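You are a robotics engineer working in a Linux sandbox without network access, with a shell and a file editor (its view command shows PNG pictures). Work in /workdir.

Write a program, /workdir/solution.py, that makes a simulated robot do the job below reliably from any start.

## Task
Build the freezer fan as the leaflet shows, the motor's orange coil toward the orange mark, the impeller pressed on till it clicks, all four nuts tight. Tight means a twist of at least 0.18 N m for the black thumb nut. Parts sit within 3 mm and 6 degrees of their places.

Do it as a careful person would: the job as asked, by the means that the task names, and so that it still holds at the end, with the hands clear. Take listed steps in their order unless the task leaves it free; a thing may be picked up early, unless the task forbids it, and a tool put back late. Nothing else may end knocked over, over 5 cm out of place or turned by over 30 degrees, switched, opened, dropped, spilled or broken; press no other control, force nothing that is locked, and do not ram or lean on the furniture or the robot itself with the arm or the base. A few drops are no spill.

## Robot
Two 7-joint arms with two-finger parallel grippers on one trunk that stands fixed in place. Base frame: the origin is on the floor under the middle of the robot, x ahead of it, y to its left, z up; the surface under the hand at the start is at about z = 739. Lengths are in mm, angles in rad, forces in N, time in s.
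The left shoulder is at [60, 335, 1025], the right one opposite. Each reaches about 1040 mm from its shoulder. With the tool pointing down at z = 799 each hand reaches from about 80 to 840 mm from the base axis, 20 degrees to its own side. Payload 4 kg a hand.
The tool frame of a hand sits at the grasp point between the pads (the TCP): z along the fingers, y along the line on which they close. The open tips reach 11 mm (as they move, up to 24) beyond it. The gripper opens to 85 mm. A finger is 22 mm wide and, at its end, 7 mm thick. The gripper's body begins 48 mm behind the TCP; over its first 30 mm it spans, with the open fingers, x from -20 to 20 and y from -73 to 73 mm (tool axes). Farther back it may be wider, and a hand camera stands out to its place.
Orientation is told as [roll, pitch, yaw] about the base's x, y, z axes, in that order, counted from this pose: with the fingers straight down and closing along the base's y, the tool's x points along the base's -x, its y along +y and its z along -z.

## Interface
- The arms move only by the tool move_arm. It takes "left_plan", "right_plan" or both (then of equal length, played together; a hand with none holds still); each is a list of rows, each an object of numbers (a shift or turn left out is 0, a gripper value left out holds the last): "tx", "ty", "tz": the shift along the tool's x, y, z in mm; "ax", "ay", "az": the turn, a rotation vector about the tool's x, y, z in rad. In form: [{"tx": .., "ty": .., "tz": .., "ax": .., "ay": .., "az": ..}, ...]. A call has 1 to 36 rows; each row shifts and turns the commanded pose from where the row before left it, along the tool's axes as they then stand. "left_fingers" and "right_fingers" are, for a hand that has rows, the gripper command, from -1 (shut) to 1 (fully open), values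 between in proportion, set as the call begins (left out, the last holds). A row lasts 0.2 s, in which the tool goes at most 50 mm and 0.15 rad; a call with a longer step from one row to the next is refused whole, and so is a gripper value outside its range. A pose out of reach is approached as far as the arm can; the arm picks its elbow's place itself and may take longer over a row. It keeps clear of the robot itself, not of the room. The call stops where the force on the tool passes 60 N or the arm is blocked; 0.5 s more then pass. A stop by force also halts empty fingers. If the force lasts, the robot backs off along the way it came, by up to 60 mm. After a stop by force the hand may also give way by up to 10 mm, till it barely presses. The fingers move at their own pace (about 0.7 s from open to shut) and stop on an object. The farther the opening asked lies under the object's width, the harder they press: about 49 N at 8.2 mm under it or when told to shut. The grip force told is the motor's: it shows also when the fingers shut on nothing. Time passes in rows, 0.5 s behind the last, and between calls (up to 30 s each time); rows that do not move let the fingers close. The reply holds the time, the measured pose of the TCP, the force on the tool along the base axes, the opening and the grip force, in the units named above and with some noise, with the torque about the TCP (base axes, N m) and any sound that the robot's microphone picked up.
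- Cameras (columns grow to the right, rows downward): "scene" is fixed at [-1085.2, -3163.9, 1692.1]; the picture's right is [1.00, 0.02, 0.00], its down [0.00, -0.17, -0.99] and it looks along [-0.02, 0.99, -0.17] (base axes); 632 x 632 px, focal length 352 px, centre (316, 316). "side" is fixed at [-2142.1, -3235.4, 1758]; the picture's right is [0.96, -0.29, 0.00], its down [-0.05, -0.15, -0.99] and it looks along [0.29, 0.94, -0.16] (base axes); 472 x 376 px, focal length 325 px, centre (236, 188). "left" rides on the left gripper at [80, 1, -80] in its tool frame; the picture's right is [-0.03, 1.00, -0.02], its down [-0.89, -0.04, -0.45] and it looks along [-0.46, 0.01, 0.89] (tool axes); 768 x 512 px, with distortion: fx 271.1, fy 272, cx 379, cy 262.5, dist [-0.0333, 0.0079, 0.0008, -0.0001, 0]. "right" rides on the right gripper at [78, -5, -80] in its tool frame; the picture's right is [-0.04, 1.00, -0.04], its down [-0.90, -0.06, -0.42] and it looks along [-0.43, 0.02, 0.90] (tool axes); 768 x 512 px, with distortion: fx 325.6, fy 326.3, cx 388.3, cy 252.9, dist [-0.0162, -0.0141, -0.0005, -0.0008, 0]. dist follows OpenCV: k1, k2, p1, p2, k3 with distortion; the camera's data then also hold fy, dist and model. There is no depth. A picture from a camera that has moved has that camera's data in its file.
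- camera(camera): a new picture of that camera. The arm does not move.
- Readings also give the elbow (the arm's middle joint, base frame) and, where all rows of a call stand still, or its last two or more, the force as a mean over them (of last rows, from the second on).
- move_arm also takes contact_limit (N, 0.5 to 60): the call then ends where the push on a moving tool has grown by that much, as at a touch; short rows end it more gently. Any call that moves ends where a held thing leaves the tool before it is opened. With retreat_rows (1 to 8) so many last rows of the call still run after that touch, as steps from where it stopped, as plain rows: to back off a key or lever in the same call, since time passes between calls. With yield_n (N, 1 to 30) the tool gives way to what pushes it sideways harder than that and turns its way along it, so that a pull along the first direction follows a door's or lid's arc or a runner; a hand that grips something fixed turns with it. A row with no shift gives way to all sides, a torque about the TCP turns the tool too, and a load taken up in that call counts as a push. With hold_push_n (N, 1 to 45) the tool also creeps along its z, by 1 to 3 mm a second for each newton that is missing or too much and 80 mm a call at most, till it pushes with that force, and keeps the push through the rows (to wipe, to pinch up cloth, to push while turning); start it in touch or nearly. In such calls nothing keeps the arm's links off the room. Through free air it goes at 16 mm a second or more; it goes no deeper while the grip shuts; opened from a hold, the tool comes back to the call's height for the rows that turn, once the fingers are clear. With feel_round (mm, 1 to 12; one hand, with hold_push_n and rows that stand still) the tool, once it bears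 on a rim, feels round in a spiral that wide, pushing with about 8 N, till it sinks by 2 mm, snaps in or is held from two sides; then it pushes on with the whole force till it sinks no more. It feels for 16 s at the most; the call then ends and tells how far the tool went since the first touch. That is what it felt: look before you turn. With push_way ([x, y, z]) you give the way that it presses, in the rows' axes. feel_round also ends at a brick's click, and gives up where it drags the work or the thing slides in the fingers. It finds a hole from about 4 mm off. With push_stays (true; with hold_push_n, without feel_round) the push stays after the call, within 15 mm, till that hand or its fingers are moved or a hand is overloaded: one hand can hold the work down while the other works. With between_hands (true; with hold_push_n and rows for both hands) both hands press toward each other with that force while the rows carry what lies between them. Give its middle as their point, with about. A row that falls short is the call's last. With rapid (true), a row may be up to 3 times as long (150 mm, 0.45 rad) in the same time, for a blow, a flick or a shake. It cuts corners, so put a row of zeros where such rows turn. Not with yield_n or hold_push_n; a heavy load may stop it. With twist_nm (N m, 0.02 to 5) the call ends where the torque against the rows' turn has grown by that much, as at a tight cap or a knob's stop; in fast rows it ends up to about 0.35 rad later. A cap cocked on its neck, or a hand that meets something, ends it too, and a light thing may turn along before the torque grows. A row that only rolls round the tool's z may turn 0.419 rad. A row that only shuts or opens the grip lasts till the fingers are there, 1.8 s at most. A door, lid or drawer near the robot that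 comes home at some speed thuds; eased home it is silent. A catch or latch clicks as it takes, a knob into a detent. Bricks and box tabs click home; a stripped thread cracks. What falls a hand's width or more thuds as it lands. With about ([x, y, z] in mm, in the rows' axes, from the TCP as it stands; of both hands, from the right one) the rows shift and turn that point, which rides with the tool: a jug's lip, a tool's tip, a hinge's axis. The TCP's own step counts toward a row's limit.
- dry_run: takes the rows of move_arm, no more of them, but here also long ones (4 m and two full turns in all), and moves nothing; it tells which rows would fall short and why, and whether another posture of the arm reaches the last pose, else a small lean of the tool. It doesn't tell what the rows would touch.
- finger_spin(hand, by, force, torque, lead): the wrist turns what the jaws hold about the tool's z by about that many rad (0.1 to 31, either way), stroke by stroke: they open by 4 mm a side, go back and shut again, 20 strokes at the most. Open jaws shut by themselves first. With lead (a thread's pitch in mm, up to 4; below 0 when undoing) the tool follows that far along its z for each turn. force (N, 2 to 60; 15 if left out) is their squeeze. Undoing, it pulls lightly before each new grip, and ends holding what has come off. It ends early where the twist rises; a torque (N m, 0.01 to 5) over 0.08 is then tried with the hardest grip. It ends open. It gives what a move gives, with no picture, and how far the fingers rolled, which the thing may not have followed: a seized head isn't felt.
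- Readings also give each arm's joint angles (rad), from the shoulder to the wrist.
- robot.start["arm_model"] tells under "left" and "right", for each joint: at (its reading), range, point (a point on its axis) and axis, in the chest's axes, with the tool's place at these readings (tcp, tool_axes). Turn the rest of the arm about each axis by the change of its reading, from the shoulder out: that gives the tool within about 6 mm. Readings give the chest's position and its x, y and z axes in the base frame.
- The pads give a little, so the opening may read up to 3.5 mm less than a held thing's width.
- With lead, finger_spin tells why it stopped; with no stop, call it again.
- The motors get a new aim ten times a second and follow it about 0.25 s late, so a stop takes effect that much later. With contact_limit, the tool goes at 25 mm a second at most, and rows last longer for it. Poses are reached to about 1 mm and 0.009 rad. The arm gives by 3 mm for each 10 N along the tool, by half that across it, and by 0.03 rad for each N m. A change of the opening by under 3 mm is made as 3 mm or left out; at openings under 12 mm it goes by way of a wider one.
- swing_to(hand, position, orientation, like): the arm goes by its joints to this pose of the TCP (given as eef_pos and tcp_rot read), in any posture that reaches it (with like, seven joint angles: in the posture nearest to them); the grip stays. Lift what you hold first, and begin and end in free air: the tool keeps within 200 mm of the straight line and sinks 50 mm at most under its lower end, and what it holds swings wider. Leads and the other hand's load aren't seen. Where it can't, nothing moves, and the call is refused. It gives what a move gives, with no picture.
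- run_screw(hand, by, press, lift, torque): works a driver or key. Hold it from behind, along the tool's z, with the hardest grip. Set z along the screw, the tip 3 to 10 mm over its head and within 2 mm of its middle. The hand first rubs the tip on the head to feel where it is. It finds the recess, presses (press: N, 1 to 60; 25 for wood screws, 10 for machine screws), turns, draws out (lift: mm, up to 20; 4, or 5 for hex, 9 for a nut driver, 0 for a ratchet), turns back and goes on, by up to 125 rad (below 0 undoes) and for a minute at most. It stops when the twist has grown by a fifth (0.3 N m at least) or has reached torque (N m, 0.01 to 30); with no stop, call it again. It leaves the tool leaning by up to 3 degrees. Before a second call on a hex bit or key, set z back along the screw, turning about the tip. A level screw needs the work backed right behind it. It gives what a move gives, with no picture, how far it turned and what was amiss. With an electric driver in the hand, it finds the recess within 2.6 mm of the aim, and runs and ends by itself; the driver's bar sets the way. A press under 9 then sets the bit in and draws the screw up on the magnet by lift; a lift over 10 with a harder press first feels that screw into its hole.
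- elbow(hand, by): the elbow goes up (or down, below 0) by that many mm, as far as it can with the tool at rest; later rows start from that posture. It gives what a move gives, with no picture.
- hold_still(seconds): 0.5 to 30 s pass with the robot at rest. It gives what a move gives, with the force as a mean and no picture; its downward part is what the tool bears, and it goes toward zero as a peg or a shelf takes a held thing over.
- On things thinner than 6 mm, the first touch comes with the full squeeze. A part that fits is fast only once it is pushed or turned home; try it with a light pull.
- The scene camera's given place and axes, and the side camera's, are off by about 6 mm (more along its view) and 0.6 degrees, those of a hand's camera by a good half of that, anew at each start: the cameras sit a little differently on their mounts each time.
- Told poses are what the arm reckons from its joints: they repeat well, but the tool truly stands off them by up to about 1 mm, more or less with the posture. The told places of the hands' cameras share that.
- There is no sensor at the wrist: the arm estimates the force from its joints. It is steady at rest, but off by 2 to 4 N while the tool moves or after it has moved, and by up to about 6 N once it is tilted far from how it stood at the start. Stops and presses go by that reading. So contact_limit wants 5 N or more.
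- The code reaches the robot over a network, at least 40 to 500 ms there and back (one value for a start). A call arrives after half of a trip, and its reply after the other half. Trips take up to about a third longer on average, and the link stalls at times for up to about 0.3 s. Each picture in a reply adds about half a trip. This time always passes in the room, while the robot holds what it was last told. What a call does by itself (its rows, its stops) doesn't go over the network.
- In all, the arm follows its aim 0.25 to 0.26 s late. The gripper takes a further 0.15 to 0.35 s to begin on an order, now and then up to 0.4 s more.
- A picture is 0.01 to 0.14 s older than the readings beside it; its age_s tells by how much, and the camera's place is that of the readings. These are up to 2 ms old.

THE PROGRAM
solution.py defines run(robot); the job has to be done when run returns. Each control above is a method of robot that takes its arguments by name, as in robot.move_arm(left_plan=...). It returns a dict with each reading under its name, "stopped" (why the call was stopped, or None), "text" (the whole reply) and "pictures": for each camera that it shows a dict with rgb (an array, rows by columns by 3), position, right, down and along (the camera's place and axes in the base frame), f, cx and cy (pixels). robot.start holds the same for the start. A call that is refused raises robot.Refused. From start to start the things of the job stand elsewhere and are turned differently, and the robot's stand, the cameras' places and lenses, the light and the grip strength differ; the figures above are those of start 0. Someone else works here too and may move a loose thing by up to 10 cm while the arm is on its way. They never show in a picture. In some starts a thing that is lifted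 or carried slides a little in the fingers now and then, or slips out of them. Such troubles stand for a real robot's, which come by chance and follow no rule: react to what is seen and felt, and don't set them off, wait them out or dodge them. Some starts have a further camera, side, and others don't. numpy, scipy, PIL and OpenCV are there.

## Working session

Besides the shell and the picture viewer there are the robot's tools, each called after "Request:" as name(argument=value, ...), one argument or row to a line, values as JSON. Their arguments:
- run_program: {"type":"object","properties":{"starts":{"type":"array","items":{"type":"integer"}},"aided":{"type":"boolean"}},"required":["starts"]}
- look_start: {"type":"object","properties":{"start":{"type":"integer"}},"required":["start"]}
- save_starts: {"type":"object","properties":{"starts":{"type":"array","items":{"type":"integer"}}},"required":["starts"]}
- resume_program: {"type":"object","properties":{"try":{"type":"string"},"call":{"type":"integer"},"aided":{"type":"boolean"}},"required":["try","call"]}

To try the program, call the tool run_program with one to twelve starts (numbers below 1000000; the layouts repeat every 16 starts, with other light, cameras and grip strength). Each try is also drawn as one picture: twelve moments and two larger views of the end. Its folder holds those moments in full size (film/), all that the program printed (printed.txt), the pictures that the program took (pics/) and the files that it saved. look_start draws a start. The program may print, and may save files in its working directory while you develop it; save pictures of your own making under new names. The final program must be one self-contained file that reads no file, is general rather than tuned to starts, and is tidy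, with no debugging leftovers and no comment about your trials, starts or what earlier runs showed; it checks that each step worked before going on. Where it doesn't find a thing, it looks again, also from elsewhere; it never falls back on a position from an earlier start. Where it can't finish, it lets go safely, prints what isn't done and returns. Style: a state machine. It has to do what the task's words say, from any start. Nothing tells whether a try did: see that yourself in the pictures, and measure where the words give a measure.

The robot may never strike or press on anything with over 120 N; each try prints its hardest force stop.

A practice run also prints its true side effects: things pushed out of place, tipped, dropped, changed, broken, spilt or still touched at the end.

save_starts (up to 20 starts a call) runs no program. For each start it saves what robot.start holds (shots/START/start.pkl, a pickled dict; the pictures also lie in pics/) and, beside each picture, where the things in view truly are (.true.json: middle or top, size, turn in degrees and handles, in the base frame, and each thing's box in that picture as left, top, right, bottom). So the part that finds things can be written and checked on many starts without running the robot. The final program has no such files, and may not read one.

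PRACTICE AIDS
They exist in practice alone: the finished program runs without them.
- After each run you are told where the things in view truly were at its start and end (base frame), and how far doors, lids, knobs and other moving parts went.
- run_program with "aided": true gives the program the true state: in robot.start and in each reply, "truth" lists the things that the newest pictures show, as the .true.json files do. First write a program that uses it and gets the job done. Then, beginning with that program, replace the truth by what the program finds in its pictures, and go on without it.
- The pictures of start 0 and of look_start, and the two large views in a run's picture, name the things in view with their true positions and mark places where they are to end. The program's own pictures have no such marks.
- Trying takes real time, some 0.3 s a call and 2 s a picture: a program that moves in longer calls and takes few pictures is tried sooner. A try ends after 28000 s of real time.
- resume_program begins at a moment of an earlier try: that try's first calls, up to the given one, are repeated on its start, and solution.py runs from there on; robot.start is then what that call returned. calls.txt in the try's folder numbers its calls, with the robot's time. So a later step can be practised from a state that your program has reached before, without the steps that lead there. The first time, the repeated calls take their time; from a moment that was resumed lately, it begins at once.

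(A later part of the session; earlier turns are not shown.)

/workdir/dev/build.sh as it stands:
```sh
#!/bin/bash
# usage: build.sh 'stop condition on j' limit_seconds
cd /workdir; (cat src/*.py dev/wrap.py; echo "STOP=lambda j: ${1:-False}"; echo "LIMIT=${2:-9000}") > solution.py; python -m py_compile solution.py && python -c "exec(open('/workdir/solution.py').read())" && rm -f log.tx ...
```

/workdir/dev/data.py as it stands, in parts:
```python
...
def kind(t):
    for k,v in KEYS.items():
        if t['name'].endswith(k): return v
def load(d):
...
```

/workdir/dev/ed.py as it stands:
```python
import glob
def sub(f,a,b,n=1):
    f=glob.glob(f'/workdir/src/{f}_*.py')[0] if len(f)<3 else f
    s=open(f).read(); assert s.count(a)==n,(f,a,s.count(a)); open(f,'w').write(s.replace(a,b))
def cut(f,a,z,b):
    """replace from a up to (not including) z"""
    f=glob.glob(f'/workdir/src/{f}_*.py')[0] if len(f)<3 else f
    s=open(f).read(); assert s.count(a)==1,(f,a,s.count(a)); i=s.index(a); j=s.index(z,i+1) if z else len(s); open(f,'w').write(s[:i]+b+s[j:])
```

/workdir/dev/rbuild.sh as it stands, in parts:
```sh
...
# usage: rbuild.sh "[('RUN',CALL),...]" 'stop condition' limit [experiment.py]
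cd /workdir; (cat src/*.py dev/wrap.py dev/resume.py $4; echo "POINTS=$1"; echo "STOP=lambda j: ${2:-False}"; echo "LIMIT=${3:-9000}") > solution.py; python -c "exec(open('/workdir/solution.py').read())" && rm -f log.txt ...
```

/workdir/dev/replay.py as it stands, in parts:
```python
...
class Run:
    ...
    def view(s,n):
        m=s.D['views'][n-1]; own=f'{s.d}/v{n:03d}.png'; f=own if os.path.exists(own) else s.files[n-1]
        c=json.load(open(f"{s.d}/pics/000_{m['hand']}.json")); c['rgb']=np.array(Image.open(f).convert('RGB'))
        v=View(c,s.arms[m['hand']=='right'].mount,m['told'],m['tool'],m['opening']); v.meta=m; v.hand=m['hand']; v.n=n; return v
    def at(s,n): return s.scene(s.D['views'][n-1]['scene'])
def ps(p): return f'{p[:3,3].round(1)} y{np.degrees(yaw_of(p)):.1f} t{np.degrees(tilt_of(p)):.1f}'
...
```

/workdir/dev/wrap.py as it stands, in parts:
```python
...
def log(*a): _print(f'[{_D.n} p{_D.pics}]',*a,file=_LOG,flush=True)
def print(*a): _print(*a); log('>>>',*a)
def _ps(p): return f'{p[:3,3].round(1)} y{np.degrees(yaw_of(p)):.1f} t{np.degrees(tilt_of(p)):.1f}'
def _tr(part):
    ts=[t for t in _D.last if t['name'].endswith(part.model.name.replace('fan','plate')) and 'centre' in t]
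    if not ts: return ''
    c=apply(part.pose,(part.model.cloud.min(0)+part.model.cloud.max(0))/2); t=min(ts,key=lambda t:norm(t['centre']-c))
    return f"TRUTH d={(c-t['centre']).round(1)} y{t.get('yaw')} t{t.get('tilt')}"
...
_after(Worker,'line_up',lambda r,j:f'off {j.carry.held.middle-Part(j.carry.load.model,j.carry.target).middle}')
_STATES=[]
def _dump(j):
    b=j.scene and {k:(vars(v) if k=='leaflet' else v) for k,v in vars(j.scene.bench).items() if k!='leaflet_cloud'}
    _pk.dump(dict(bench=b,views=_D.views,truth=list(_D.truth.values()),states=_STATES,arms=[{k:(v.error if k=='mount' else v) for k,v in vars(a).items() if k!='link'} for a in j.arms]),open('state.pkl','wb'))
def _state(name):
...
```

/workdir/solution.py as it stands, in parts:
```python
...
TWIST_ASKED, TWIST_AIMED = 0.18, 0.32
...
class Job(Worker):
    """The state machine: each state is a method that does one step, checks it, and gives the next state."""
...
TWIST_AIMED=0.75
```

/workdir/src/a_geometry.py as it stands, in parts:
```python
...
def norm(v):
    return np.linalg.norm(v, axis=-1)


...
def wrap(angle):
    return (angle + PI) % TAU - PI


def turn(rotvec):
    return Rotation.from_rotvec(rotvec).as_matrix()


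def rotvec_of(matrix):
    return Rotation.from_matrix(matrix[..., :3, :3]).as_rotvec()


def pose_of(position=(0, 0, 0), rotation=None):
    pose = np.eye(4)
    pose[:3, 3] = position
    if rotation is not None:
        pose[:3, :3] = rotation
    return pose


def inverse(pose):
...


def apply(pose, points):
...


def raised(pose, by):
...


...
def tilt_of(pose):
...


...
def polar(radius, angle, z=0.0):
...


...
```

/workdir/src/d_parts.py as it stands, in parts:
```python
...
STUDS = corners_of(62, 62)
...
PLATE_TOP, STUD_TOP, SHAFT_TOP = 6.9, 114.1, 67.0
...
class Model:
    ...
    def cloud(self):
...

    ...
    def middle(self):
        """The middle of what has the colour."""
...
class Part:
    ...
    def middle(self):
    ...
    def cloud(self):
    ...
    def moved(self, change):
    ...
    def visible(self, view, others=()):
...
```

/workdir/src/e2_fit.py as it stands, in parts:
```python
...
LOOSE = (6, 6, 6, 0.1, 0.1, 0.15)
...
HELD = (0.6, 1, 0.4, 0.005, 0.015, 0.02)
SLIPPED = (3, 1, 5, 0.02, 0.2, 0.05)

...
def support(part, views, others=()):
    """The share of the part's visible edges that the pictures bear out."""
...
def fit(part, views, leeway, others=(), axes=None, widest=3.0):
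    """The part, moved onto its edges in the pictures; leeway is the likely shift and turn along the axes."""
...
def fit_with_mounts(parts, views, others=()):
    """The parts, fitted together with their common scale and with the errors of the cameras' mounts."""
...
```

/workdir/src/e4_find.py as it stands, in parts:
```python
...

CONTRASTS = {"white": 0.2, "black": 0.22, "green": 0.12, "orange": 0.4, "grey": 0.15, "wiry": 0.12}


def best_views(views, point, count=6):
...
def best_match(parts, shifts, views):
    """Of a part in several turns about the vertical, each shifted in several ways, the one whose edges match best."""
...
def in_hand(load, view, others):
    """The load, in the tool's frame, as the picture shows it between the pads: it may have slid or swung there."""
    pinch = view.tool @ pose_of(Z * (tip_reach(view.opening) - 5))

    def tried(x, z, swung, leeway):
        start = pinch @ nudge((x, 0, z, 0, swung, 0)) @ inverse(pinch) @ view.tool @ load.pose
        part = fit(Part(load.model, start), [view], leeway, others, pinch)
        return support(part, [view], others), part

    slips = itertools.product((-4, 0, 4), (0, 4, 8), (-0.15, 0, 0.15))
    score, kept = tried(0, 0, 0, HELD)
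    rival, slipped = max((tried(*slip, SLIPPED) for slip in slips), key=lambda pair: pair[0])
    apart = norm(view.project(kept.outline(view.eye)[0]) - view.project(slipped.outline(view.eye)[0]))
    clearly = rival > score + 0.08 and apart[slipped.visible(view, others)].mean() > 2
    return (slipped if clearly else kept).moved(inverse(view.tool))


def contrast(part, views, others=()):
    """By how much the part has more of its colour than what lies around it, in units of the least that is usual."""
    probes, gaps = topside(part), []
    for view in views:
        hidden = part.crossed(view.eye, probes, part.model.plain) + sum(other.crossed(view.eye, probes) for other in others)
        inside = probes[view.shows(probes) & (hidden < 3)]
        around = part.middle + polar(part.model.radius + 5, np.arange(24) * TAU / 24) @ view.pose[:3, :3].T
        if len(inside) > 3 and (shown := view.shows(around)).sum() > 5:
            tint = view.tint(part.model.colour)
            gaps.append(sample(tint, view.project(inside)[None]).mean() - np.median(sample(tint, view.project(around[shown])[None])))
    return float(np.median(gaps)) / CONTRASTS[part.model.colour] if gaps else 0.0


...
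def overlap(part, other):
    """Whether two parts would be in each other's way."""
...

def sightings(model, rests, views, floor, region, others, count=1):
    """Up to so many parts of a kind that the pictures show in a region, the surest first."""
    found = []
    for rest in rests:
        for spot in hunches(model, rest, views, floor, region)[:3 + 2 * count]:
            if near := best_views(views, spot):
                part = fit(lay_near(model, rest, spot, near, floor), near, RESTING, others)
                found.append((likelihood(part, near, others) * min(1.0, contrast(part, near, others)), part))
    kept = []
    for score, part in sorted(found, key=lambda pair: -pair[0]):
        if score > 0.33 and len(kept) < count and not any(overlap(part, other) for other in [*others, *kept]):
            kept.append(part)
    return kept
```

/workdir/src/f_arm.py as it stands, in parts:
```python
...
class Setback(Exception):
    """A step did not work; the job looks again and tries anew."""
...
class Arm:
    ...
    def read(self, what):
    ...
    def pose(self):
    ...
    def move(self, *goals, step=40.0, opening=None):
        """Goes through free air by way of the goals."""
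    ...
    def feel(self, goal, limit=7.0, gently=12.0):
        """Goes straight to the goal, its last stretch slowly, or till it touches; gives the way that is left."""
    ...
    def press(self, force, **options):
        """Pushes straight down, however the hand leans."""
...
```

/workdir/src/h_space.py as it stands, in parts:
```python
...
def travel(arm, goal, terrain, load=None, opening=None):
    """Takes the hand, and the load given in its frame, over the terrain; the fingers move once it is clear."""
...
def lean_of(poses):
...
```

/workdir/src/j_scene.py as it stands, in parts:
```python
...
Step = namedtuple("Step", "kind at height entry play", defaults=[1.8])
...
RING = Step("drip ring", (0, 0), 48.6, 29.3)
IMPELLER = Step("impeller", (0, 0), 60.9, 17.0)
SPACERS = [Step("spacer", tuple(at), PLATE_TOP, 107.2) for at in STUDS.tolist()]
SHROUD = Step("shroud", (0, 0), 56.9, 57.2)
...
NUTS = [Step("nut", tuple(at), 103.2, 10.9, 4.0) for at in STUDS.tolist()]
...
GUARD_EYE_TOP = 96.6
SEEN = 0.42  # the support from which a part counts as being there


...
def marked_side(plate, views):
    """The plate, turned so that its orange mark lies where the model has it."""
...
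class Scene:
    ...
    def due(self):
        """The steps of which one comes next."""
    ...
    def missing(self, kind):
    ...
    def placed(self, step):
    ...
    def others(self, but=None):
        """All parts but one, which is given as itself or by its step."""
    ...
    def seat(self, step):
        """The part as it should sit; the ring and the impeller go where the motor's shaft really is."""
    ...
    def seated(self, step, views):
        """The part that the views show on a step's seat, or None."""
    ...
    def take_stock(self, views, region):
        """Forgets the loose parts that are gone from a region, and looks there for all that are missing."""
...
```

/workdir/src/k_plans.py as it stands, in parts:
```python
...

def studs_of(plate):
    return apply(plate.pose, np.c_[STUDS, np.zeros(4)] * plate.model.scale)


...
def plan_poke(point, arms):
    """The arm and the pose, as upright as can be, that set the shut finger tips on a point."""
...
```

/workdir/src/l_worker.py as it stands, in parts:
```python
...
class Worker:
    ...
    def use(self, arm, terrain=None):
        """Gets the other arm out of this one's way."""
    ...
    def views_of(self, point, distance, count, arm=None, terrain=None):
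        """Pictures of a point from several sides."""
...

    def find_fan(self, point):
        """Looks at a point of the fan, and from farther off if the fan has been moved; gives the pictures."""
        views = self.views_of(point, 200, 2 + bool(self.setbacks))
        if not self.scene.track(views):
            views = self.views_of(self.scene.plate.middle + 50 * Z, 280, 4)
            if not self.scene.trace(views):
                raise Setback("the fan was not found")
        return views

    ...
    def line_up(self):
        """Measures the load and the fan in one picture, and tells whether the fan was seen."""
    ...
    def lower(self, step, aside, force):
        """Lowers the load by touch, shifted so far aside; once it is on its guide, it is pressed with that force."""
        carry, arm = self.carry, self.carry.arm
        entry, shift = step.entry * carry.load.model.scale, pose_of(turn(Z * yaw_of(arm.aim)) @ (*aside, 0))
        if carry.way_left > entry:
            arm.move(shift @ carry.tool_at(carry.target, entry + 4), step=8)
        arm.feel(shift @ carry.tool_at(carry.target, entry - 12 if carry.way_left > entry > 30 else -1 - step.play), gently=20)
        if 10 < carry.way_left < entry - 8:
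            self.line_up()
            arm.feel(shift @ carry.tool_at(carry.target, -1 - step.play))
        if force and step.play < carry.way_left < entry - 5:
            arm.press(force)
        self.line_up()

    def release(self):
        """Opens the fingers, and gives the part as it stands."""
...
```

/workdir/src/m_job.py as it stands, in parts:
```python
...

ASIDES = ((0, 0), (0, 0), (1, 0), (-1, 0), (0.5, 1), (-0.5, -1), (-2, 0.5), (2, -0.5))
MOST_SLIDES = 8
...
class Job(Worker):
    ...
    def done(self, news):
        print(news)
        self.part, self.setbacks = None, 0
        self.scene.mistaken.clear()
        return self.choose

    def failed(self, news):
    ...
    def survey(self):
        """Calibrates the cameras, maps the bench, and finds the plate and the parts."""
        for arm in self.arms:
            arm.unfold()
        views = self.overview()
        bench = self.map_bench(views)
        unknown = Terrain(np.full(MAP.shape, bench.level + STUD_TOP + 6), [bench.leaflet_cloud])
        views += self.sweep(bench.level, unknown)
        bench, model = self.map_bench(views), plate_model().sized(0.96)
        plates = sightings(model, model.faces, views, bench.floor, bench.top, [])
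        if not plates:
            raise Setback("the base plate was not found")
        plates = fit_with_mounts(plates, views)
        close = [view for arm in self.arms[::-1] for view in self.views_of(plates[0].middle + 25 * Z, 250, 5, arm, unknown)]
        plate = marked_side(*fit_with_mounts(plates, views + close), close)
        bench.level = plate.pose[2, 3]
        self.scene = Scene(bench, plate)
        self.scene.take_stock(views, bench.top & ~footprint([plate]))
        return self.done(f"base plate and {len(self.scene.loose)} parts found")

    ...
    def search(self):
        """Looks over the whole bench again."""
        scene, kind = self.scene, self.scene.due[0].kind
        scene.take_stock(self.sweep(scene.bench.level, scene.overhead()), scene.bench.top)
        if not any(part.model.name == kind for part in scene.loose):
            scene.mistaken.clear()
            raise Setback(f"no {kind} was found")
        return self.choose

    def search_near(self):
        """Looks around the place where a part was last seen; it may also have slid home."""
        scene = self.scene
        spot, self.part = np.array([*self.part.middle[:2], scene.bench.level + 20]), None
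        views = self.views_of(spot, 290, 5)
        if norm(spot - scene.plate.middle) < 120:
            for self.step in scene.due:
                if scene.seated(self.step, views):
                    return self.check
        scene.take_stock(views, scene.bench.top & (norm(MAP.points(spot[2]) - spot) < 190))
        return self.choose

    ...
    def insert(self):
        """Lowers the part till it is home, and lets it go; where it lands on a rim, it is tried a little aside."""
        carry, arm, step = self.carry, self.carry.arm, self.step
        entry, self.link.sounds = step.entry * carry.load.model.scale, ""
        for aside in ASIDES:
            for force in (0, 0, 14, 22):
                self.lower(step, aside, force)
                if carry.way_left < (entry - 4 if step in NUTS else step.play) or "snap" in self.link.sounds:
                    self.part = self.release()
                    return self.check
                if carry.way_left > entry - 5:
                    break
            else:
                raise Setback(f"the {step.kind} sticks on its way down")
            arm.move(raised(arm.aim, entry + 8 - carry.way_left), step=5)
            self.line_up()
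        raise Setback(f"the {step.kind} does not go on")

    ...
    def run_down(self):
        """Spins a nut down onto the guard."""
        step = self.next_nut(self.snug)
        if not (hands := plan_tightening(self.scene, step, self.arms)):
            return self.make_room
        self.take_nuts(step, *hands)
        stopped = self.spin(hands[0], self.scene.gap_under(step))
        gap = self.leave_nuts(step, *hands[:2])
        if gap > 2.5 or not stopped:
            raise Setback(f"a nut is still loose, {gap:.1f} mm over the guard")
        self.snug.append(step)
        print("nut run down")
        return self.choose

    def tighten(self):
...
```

```bash
cd /workdir && cp -r src /tmp/src_017b && cat > /tmp/e.py <<'E'
exec(open('dev/ed.py').read())
# slips
sub('e2','SLIPPED = (3, 1, 5, 0.02, 0.2, 0.05)','SLIPPED = (1.5, 1, 5, 0.02, 0.2, 0.05)')
cut('e4','''    slips = itertools.product''','''    apart = norm(''','''    slips = itertools.product((-4, 0, 4), (-4, 0, 4, 8), (-0.15, 0, 0.15))
    score, kept = tried(0, 0, 0, HELD)
    rival, slipped = max((tried(*slip, SLIPPED) for slip in slips), key=lambda pair: pair[0])
''')
sub('e4','''        return support(part, [view], others), part
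''','''        sideways = norm((part.cloud - apply(view.tool, load.cloud))[:, :2]).mean()
        return support(part, [view], others) - 0.015 * min(sideways, 5), part
''')
sub('e4','''def sightings(''','''def caught(part, views, others, level):
    """A part that left the fingers at its pose, where it has come to rest under there, perhaps askew; or None."""
    chance, across, found = np.random.default_rng(0), np.arange(-15, 16, 3.0), [(0.0, None)]
    shifts = list(itertools.product(across, across, (-3, 0, 3)))
    for drop in np.linspace(0, part.cloud[:, 2].min() - level, 40):
        guess = part.moved(pose_of(-Z * drop))
        for size in chance.choice((0.05, 0.2, 0.35)) * np.array([1, 0.4, 0.2]):
            about = pose_of(guess.middle)
            tipped = [guess.moved(about @ pose_of(rotation=turn(by)) @ inverse(about)) for by in chance.normal(0, size, (30, 3))]
            guess = best_match([guess, *tipped], shifts, views)
        guess = fit(fit(guess, views, LOOSE, others), views, LOOSE, others)
        if not any(overlap(guess, other) for other in others):
            found.append((support(guess, views, others), guess))
    score, best = max(found, key=lambda pair: pair[0])
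    return best if score > SEEN else None


def sightings(''')
sub('j','''SEEN = 0.42  # the support from which a part counts as being there
''','')
sub('e4','''"wiry": 0.12}
''','''"wiry": 0.12}
SEEN = 0.42  # the support from which a part counts as being there
''')
sub('j','IMPELLER = Step("impeller", (0, 0), 60.9, 17.0)','IMPELLER = Step("impeller", (0, 0), 61.4, 16.5, 2.6)')
sub('m','''            scene.mistaken.clear()
            raise Setback(f"no {kind} was found")''','''            scene.mistaken.clear()
            self.part = scene.seat(scene.due[self.setbacks % len(scene.due)]._replace(height=STUD_TOP + 5))
            raise Setback(f"no {kind} was found")''')
sub('m','''"""Looks over the whole bench again."""''','''"""Looks over the whole bench again; if the part that is due is not there, the fan is searched next."""''')
cut('m','''        """Looks around the place where a part was last seen''','''        scene.take_stock(views, scene.bench.top & (norm''','''        """Looks around the place where a part was last seen; it may also have slid home or caught on something."""
        scene, lost = self.scene, self.part
        spot, self.part = np.array([*lost.middle[:2], scene.bench.level + 20]), None
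        views = self.views_of(spot, 290, 5)
        if norm(spot - scene.plate.middle) < 120:
            for self.step in scene.due:
                if scene.seated(self.step, views):
                    return self.check
        if scene.missing(lost.model.name) and (part := caught(lost, views, scene.others(), scene.bench.level)):
            scene.loose.insert(0, part)
''')
sub('m','ASIDES = ((0, 0), (0, 0), (1, 0), (-1, 0), (0.5, 1), (-0.5, -1), (-2, 0.5), (2, -0.5))',
 '''ASIDES = ((0, 0), (0, 0), (-0.9, 0), (0.9, 0), (-0.4, 0.8), (-0.4, -0.8), (-1.8, 0), (0.5, 0.9), (0.5, -0.9), (1.8, 0),
          (-2.8, 0), (2.8, 0))''')
sub('m','carry.way_left < (entry - 4 if step in NUTS else step.play) or','carry.way_left < step.play or')
sub('m','''                if carry.way_left > entry - 5:
''','''                if carry.way_left > entry - 5 or step in NUTS:
''')
sub('l','''            arm.press(force)
        self.line_up()
''','''            arm.press(force)
        if abs(carry.way_left) > step.play:
            self.line_up()
''')
# touch calibration
sub('l','''    def find_fan(self, point):''','''    def true_heights(self, arm, plate, views, terrain):
        """Touches the top of a stud, and so corrects the heights that this arm's camera gives."""
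        plate = fit(plate, [view for view in views if view.mount is arm.mount], LOOSE)
        top = min(studs_of(plate, STUD_TOP), key=lambda stud: norm(stud - arm.shoulder))
        tool = plan_poke(top, [arm])[1]
        self.use(arm, terrain)
        travel(arm, raised(tool, 25), terrain, opening=0)
        arm.move(raised(tool, 10), step=8)
        higher = arm.feel(raised(tool, -6)) - 6 - 2 * np.tan(lean_of(tool))
        if abs(higher) < 4.5:
            arm.mount.error = pose_of(-higher * arm.camera[2, :3]) @ arm.mount.error

    def find_fan(self, point):''')
sub('k','''def studs_of(plate):
    return apply(plate.pose, np.c_[STUDS, np.zeros(4)] * plate.model.scale)''','''def studs_of(plate, height=0.0):
    return apply(plate.pose, np.c_[STUDS, np.full(4, height)] * plate.model.scale)''')
sub('m','''        plate = marked_side(*fit_with_mounts(plates, views + close), close)
''','''        plate = marked_side(*fit_with_mounts(plates, views + close), close)
        for arm in self.arms:
            self.true_heights(arm, plate, close, unknown)
        plate = fit(plate, close, LOOSE)
''')
sub('m','''        print("nut run down")
        return self.choose
''','''        return self.done("nut run down")
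''')
sub('dev/wrap.py',"_STATES=[]\n","_STATES=[]\n_after(Worker,'true_heights',lambda r,j,a,*_:f'{a.name} mount {a.mount.error[:3,3]}')\n_after(None,'caught',lambda r,p,v,o,l:r and f'{_ps(r.pose)} s={support(r,v,o):.2f} {_tr(r)}' or 'NONE')\n")
E
python /tmp/e.py; cat > dev/t_caught.py <<'E'
exec(open('/workdir/dev/replay.py').read())
R=Run('017_start164'); V=[R.view(n) for n in range(158,163)]; S=R.at(160); L=R.at(154).load
lost=L.moved(raised(R.view(154).tool,-19.5)); t=time.time()
p=caught(lost,V,S.others(),S.bench.level); print(ps(p.pose),support(p,V,S.others()),time.time()-t)
rng=np.random.default_rng(1)
def trial(true,V,others,level,name):
    for ang in (0.15,0.3,0.5):
        out=[]
        for k in range(2):
            ab=pose_of(true.middle); g=true.moved(pose_of(polar(12,rng.uniform(0,7),25))@ab@pose_of(rotation=turn(polar(ang,rng.uniform(0,7),rng.normal(0,.08))))@inverse(ab))
            q=caught(g,V,others,level); out.append(q and f'{norm(q.middle-true.middle):.1f}mm t{np.degrees(tilt_of(q.pose)):.0f} s{support(q,V,others):.2f}')
        print(name,ang,out,flush=True)
trial(p,V,S.others(),S.bench.level,'guard')
trial(S.placed(SHROUD),V,S.others(SHROUD),S.bench.level,'shroud')
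for st in (NUTS[0],NUTS[2],SPACERS[1],RING):
    q=caught(S.seat(st._replace(height=125)),V,[*S.others(),p],S.bench.level); print('false?',st.kind,q and (ps(q.pose),support(q,V,[*S.others(),p])))
E
timeout 560 python dev/t_caught.py
```

```text
[571.5 -59.7 854.6] y-97.6 t0.4 0.6223089637245212 25.76686930656433
guard 0.15 ['0.0mm t0 s0.62', '0.0mm t0 s0.62']
guard 0.3 ['0.0mm t0 s0.62', '0.0mm t0 s0.62']
guard 0.5 ['0.0mm t0 s0.62', '0.0mm t0 s0.62']
shroud 0.15 ['0.3mm t0 s0.53', '0.3mm t0 s0.53']
shroud 0.3 ['0.3mm t0 s0.53', '0.3mm t0 s0.53']
shroud 0.5 ['0.3mm t0 s0.53', '0.3mm t0 s0.53']
false? nut None
false? nut None
false? spacer None
false? drip ring None
```

```bash
cd /workdir && cat > /tmp/e.py <<'E'
exec(open('dev/ed.py').read())
sub('m','''        return self.done("nut run down")
''','''        print("nut run down")
        return self.choose
''')
E
python /tmp/e.py; cat > dev/t_hand.py <<'E'
exec(open('/workdir/dev/replay.py').read())
import re
for d in [d for p in sys.argv[1:] for d in sorted(glob.glob('/workdir/runs/'+p))]:
    R=Run(d); k=0; t0=time.time()
    for l in open(d+'/log.txt'):
        if m:=re.search(r' p(\d+)\]  line_up: off \[([^\]]*)\]',l):
            n=int(m[1]); wl=float(m[2].split()[2]); S=R.at(n); v=R.view(n)
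            if wl<5.5 : continue
            r=in_hand(S.load,v,S.others()); k+=1; sh=r.middle-S.load.middle; tn=np.degrees(rotvec_of(r.pose@inverse(S.load.pose)))
            c=apply(v.tool@r.pose,(r.model.cloud.min(0)+r.model.cloud.max(0))/2); ts=[t for t in v.meta['truth'] if 'centre' in t and kind(t)==r.model.name]
            e=c-min((np.array(t['centre']) for t in ts),key=lambda p:norm(p-c)) if ts else np.zeros(3)
            if norm(sh)>1.3 or norm(tn)>2 or norm(e)>3.8: print(d[14:],n,r.model.name,'shift',sh,'turn',tn,'err',e,flush=True)
    print(d[14:],k,f'{(time.time()-t0)/k:.1f}s each')
E
(python dev/t_hand.py '017*16[059]' '017*170' > /tmp/o1 2>&1 & python dev/t_hand.py '017*16[78]' '017*17[12]' > /tmp/o2 2>&1; wait); cat /tmp/o1 /tmp/o2
```

```text
017_start160 128 shroud shift [-0.61 -0.01  1.37] turn [-0.18 -0.02  3.67] err [-0.87 -0.69  0.26]
017_start160 34 0.6s each
017_start165 176 nut shift [-2.12  0.51 -0.85] turn [0.   0.36 0.09] err [-0.43 -0.9  -1.97]
017_start165 182 nut shift [-1.87  0.12 -0.77] turn [0.   0.31 0.04] err [-2.57 -2.71 -4.07]
017_start165 48 0.6s each
017_start169 45 0.6s each
017_start170 57 motor shift [0.27 0.08 5.33] turn [ 0.18  3.28 -0.2 ] err [-0.01  0.03  0.93]
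017_start170 35 0.6s each
017_start167 72 impeller shift [-1.25  0.23 -0.28] turn [ 0.07 -0.45  0.11] err [-0.48 -1.42  0.61]
017_start167 33 0.6s each
017_start168 31 0.6s each
017_start171 41 0.6s each
017_start172 33 0.6s each
```

```bash
cd /workdir && cat > /tmp/e.py <<'E'
exec(open('dev/ed.py').read())
cut('e4','''    clearly = rival > score''','''

def contrast(''','''    clearly = rival > score + 0.08 and apart[slipped.visible(view, others)].mean() > 2
    stirred = rival > score - 0.04 and norm(kept.middle - apply(view.tool, load.middle)) > 1.7
    return (slipped if clearly or stirred else kept).moved(inverse(view.tool))
''')
E
python /tmp/e.py; (python dev/t_hand.py '017*16[05]' > /tmp/o1 2>&1 & python dev/t_hand.py '017*170' '017*167' > /tmp/o2 2>&1; wait); cat /tmp/o1 /tmp/o2
```

```text
017_start160 128 shroud shift [-0.61 -0.01  1.37] turn [-0.18 -0.02  3.67] err [-0.87 -0.69  0.26]
017_start160 34 0.6s each
017_start165 176 nut shift [-0.19  0.48 -3.84] turn [0.09 0.67 0.24] err [1.12 0.24 1.03]
017_start165 182 nut shift [ 0.21  0.02 -3.98] turn [-0.01  0.38 -0.  ] err [-0.93 -1.41 -0.87]
017_start165 48 0.6s each
017_start170 57 motor shift [0.27 0.08 5.33] turn [ 0.18  3.28 -0.2 ] err [-0.01  0.03  0.93]
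017_start170 35 0.6s each
017_start167 72 impeller shift [-1.25  0.23 -0.28] turn [ 0.07 -0.45  0.11] err [-0.48 -1.42  0.61]
017_start167 33 0.6s each
```

```bash
cd /workdir && dev/build.sh "j.setbacks>6" 9000 && cat >> solution.py <<'E'
def run(robot):
    global TWIST_AIMED
    if int(robot.start['left_eef_pos'][0]*10)%2: TWIST_AIMED=0.75
    log('aimed',TWIST_AIMED); Job(robot).run()
E
python -m py_compile solution.py
```

```text
built
```

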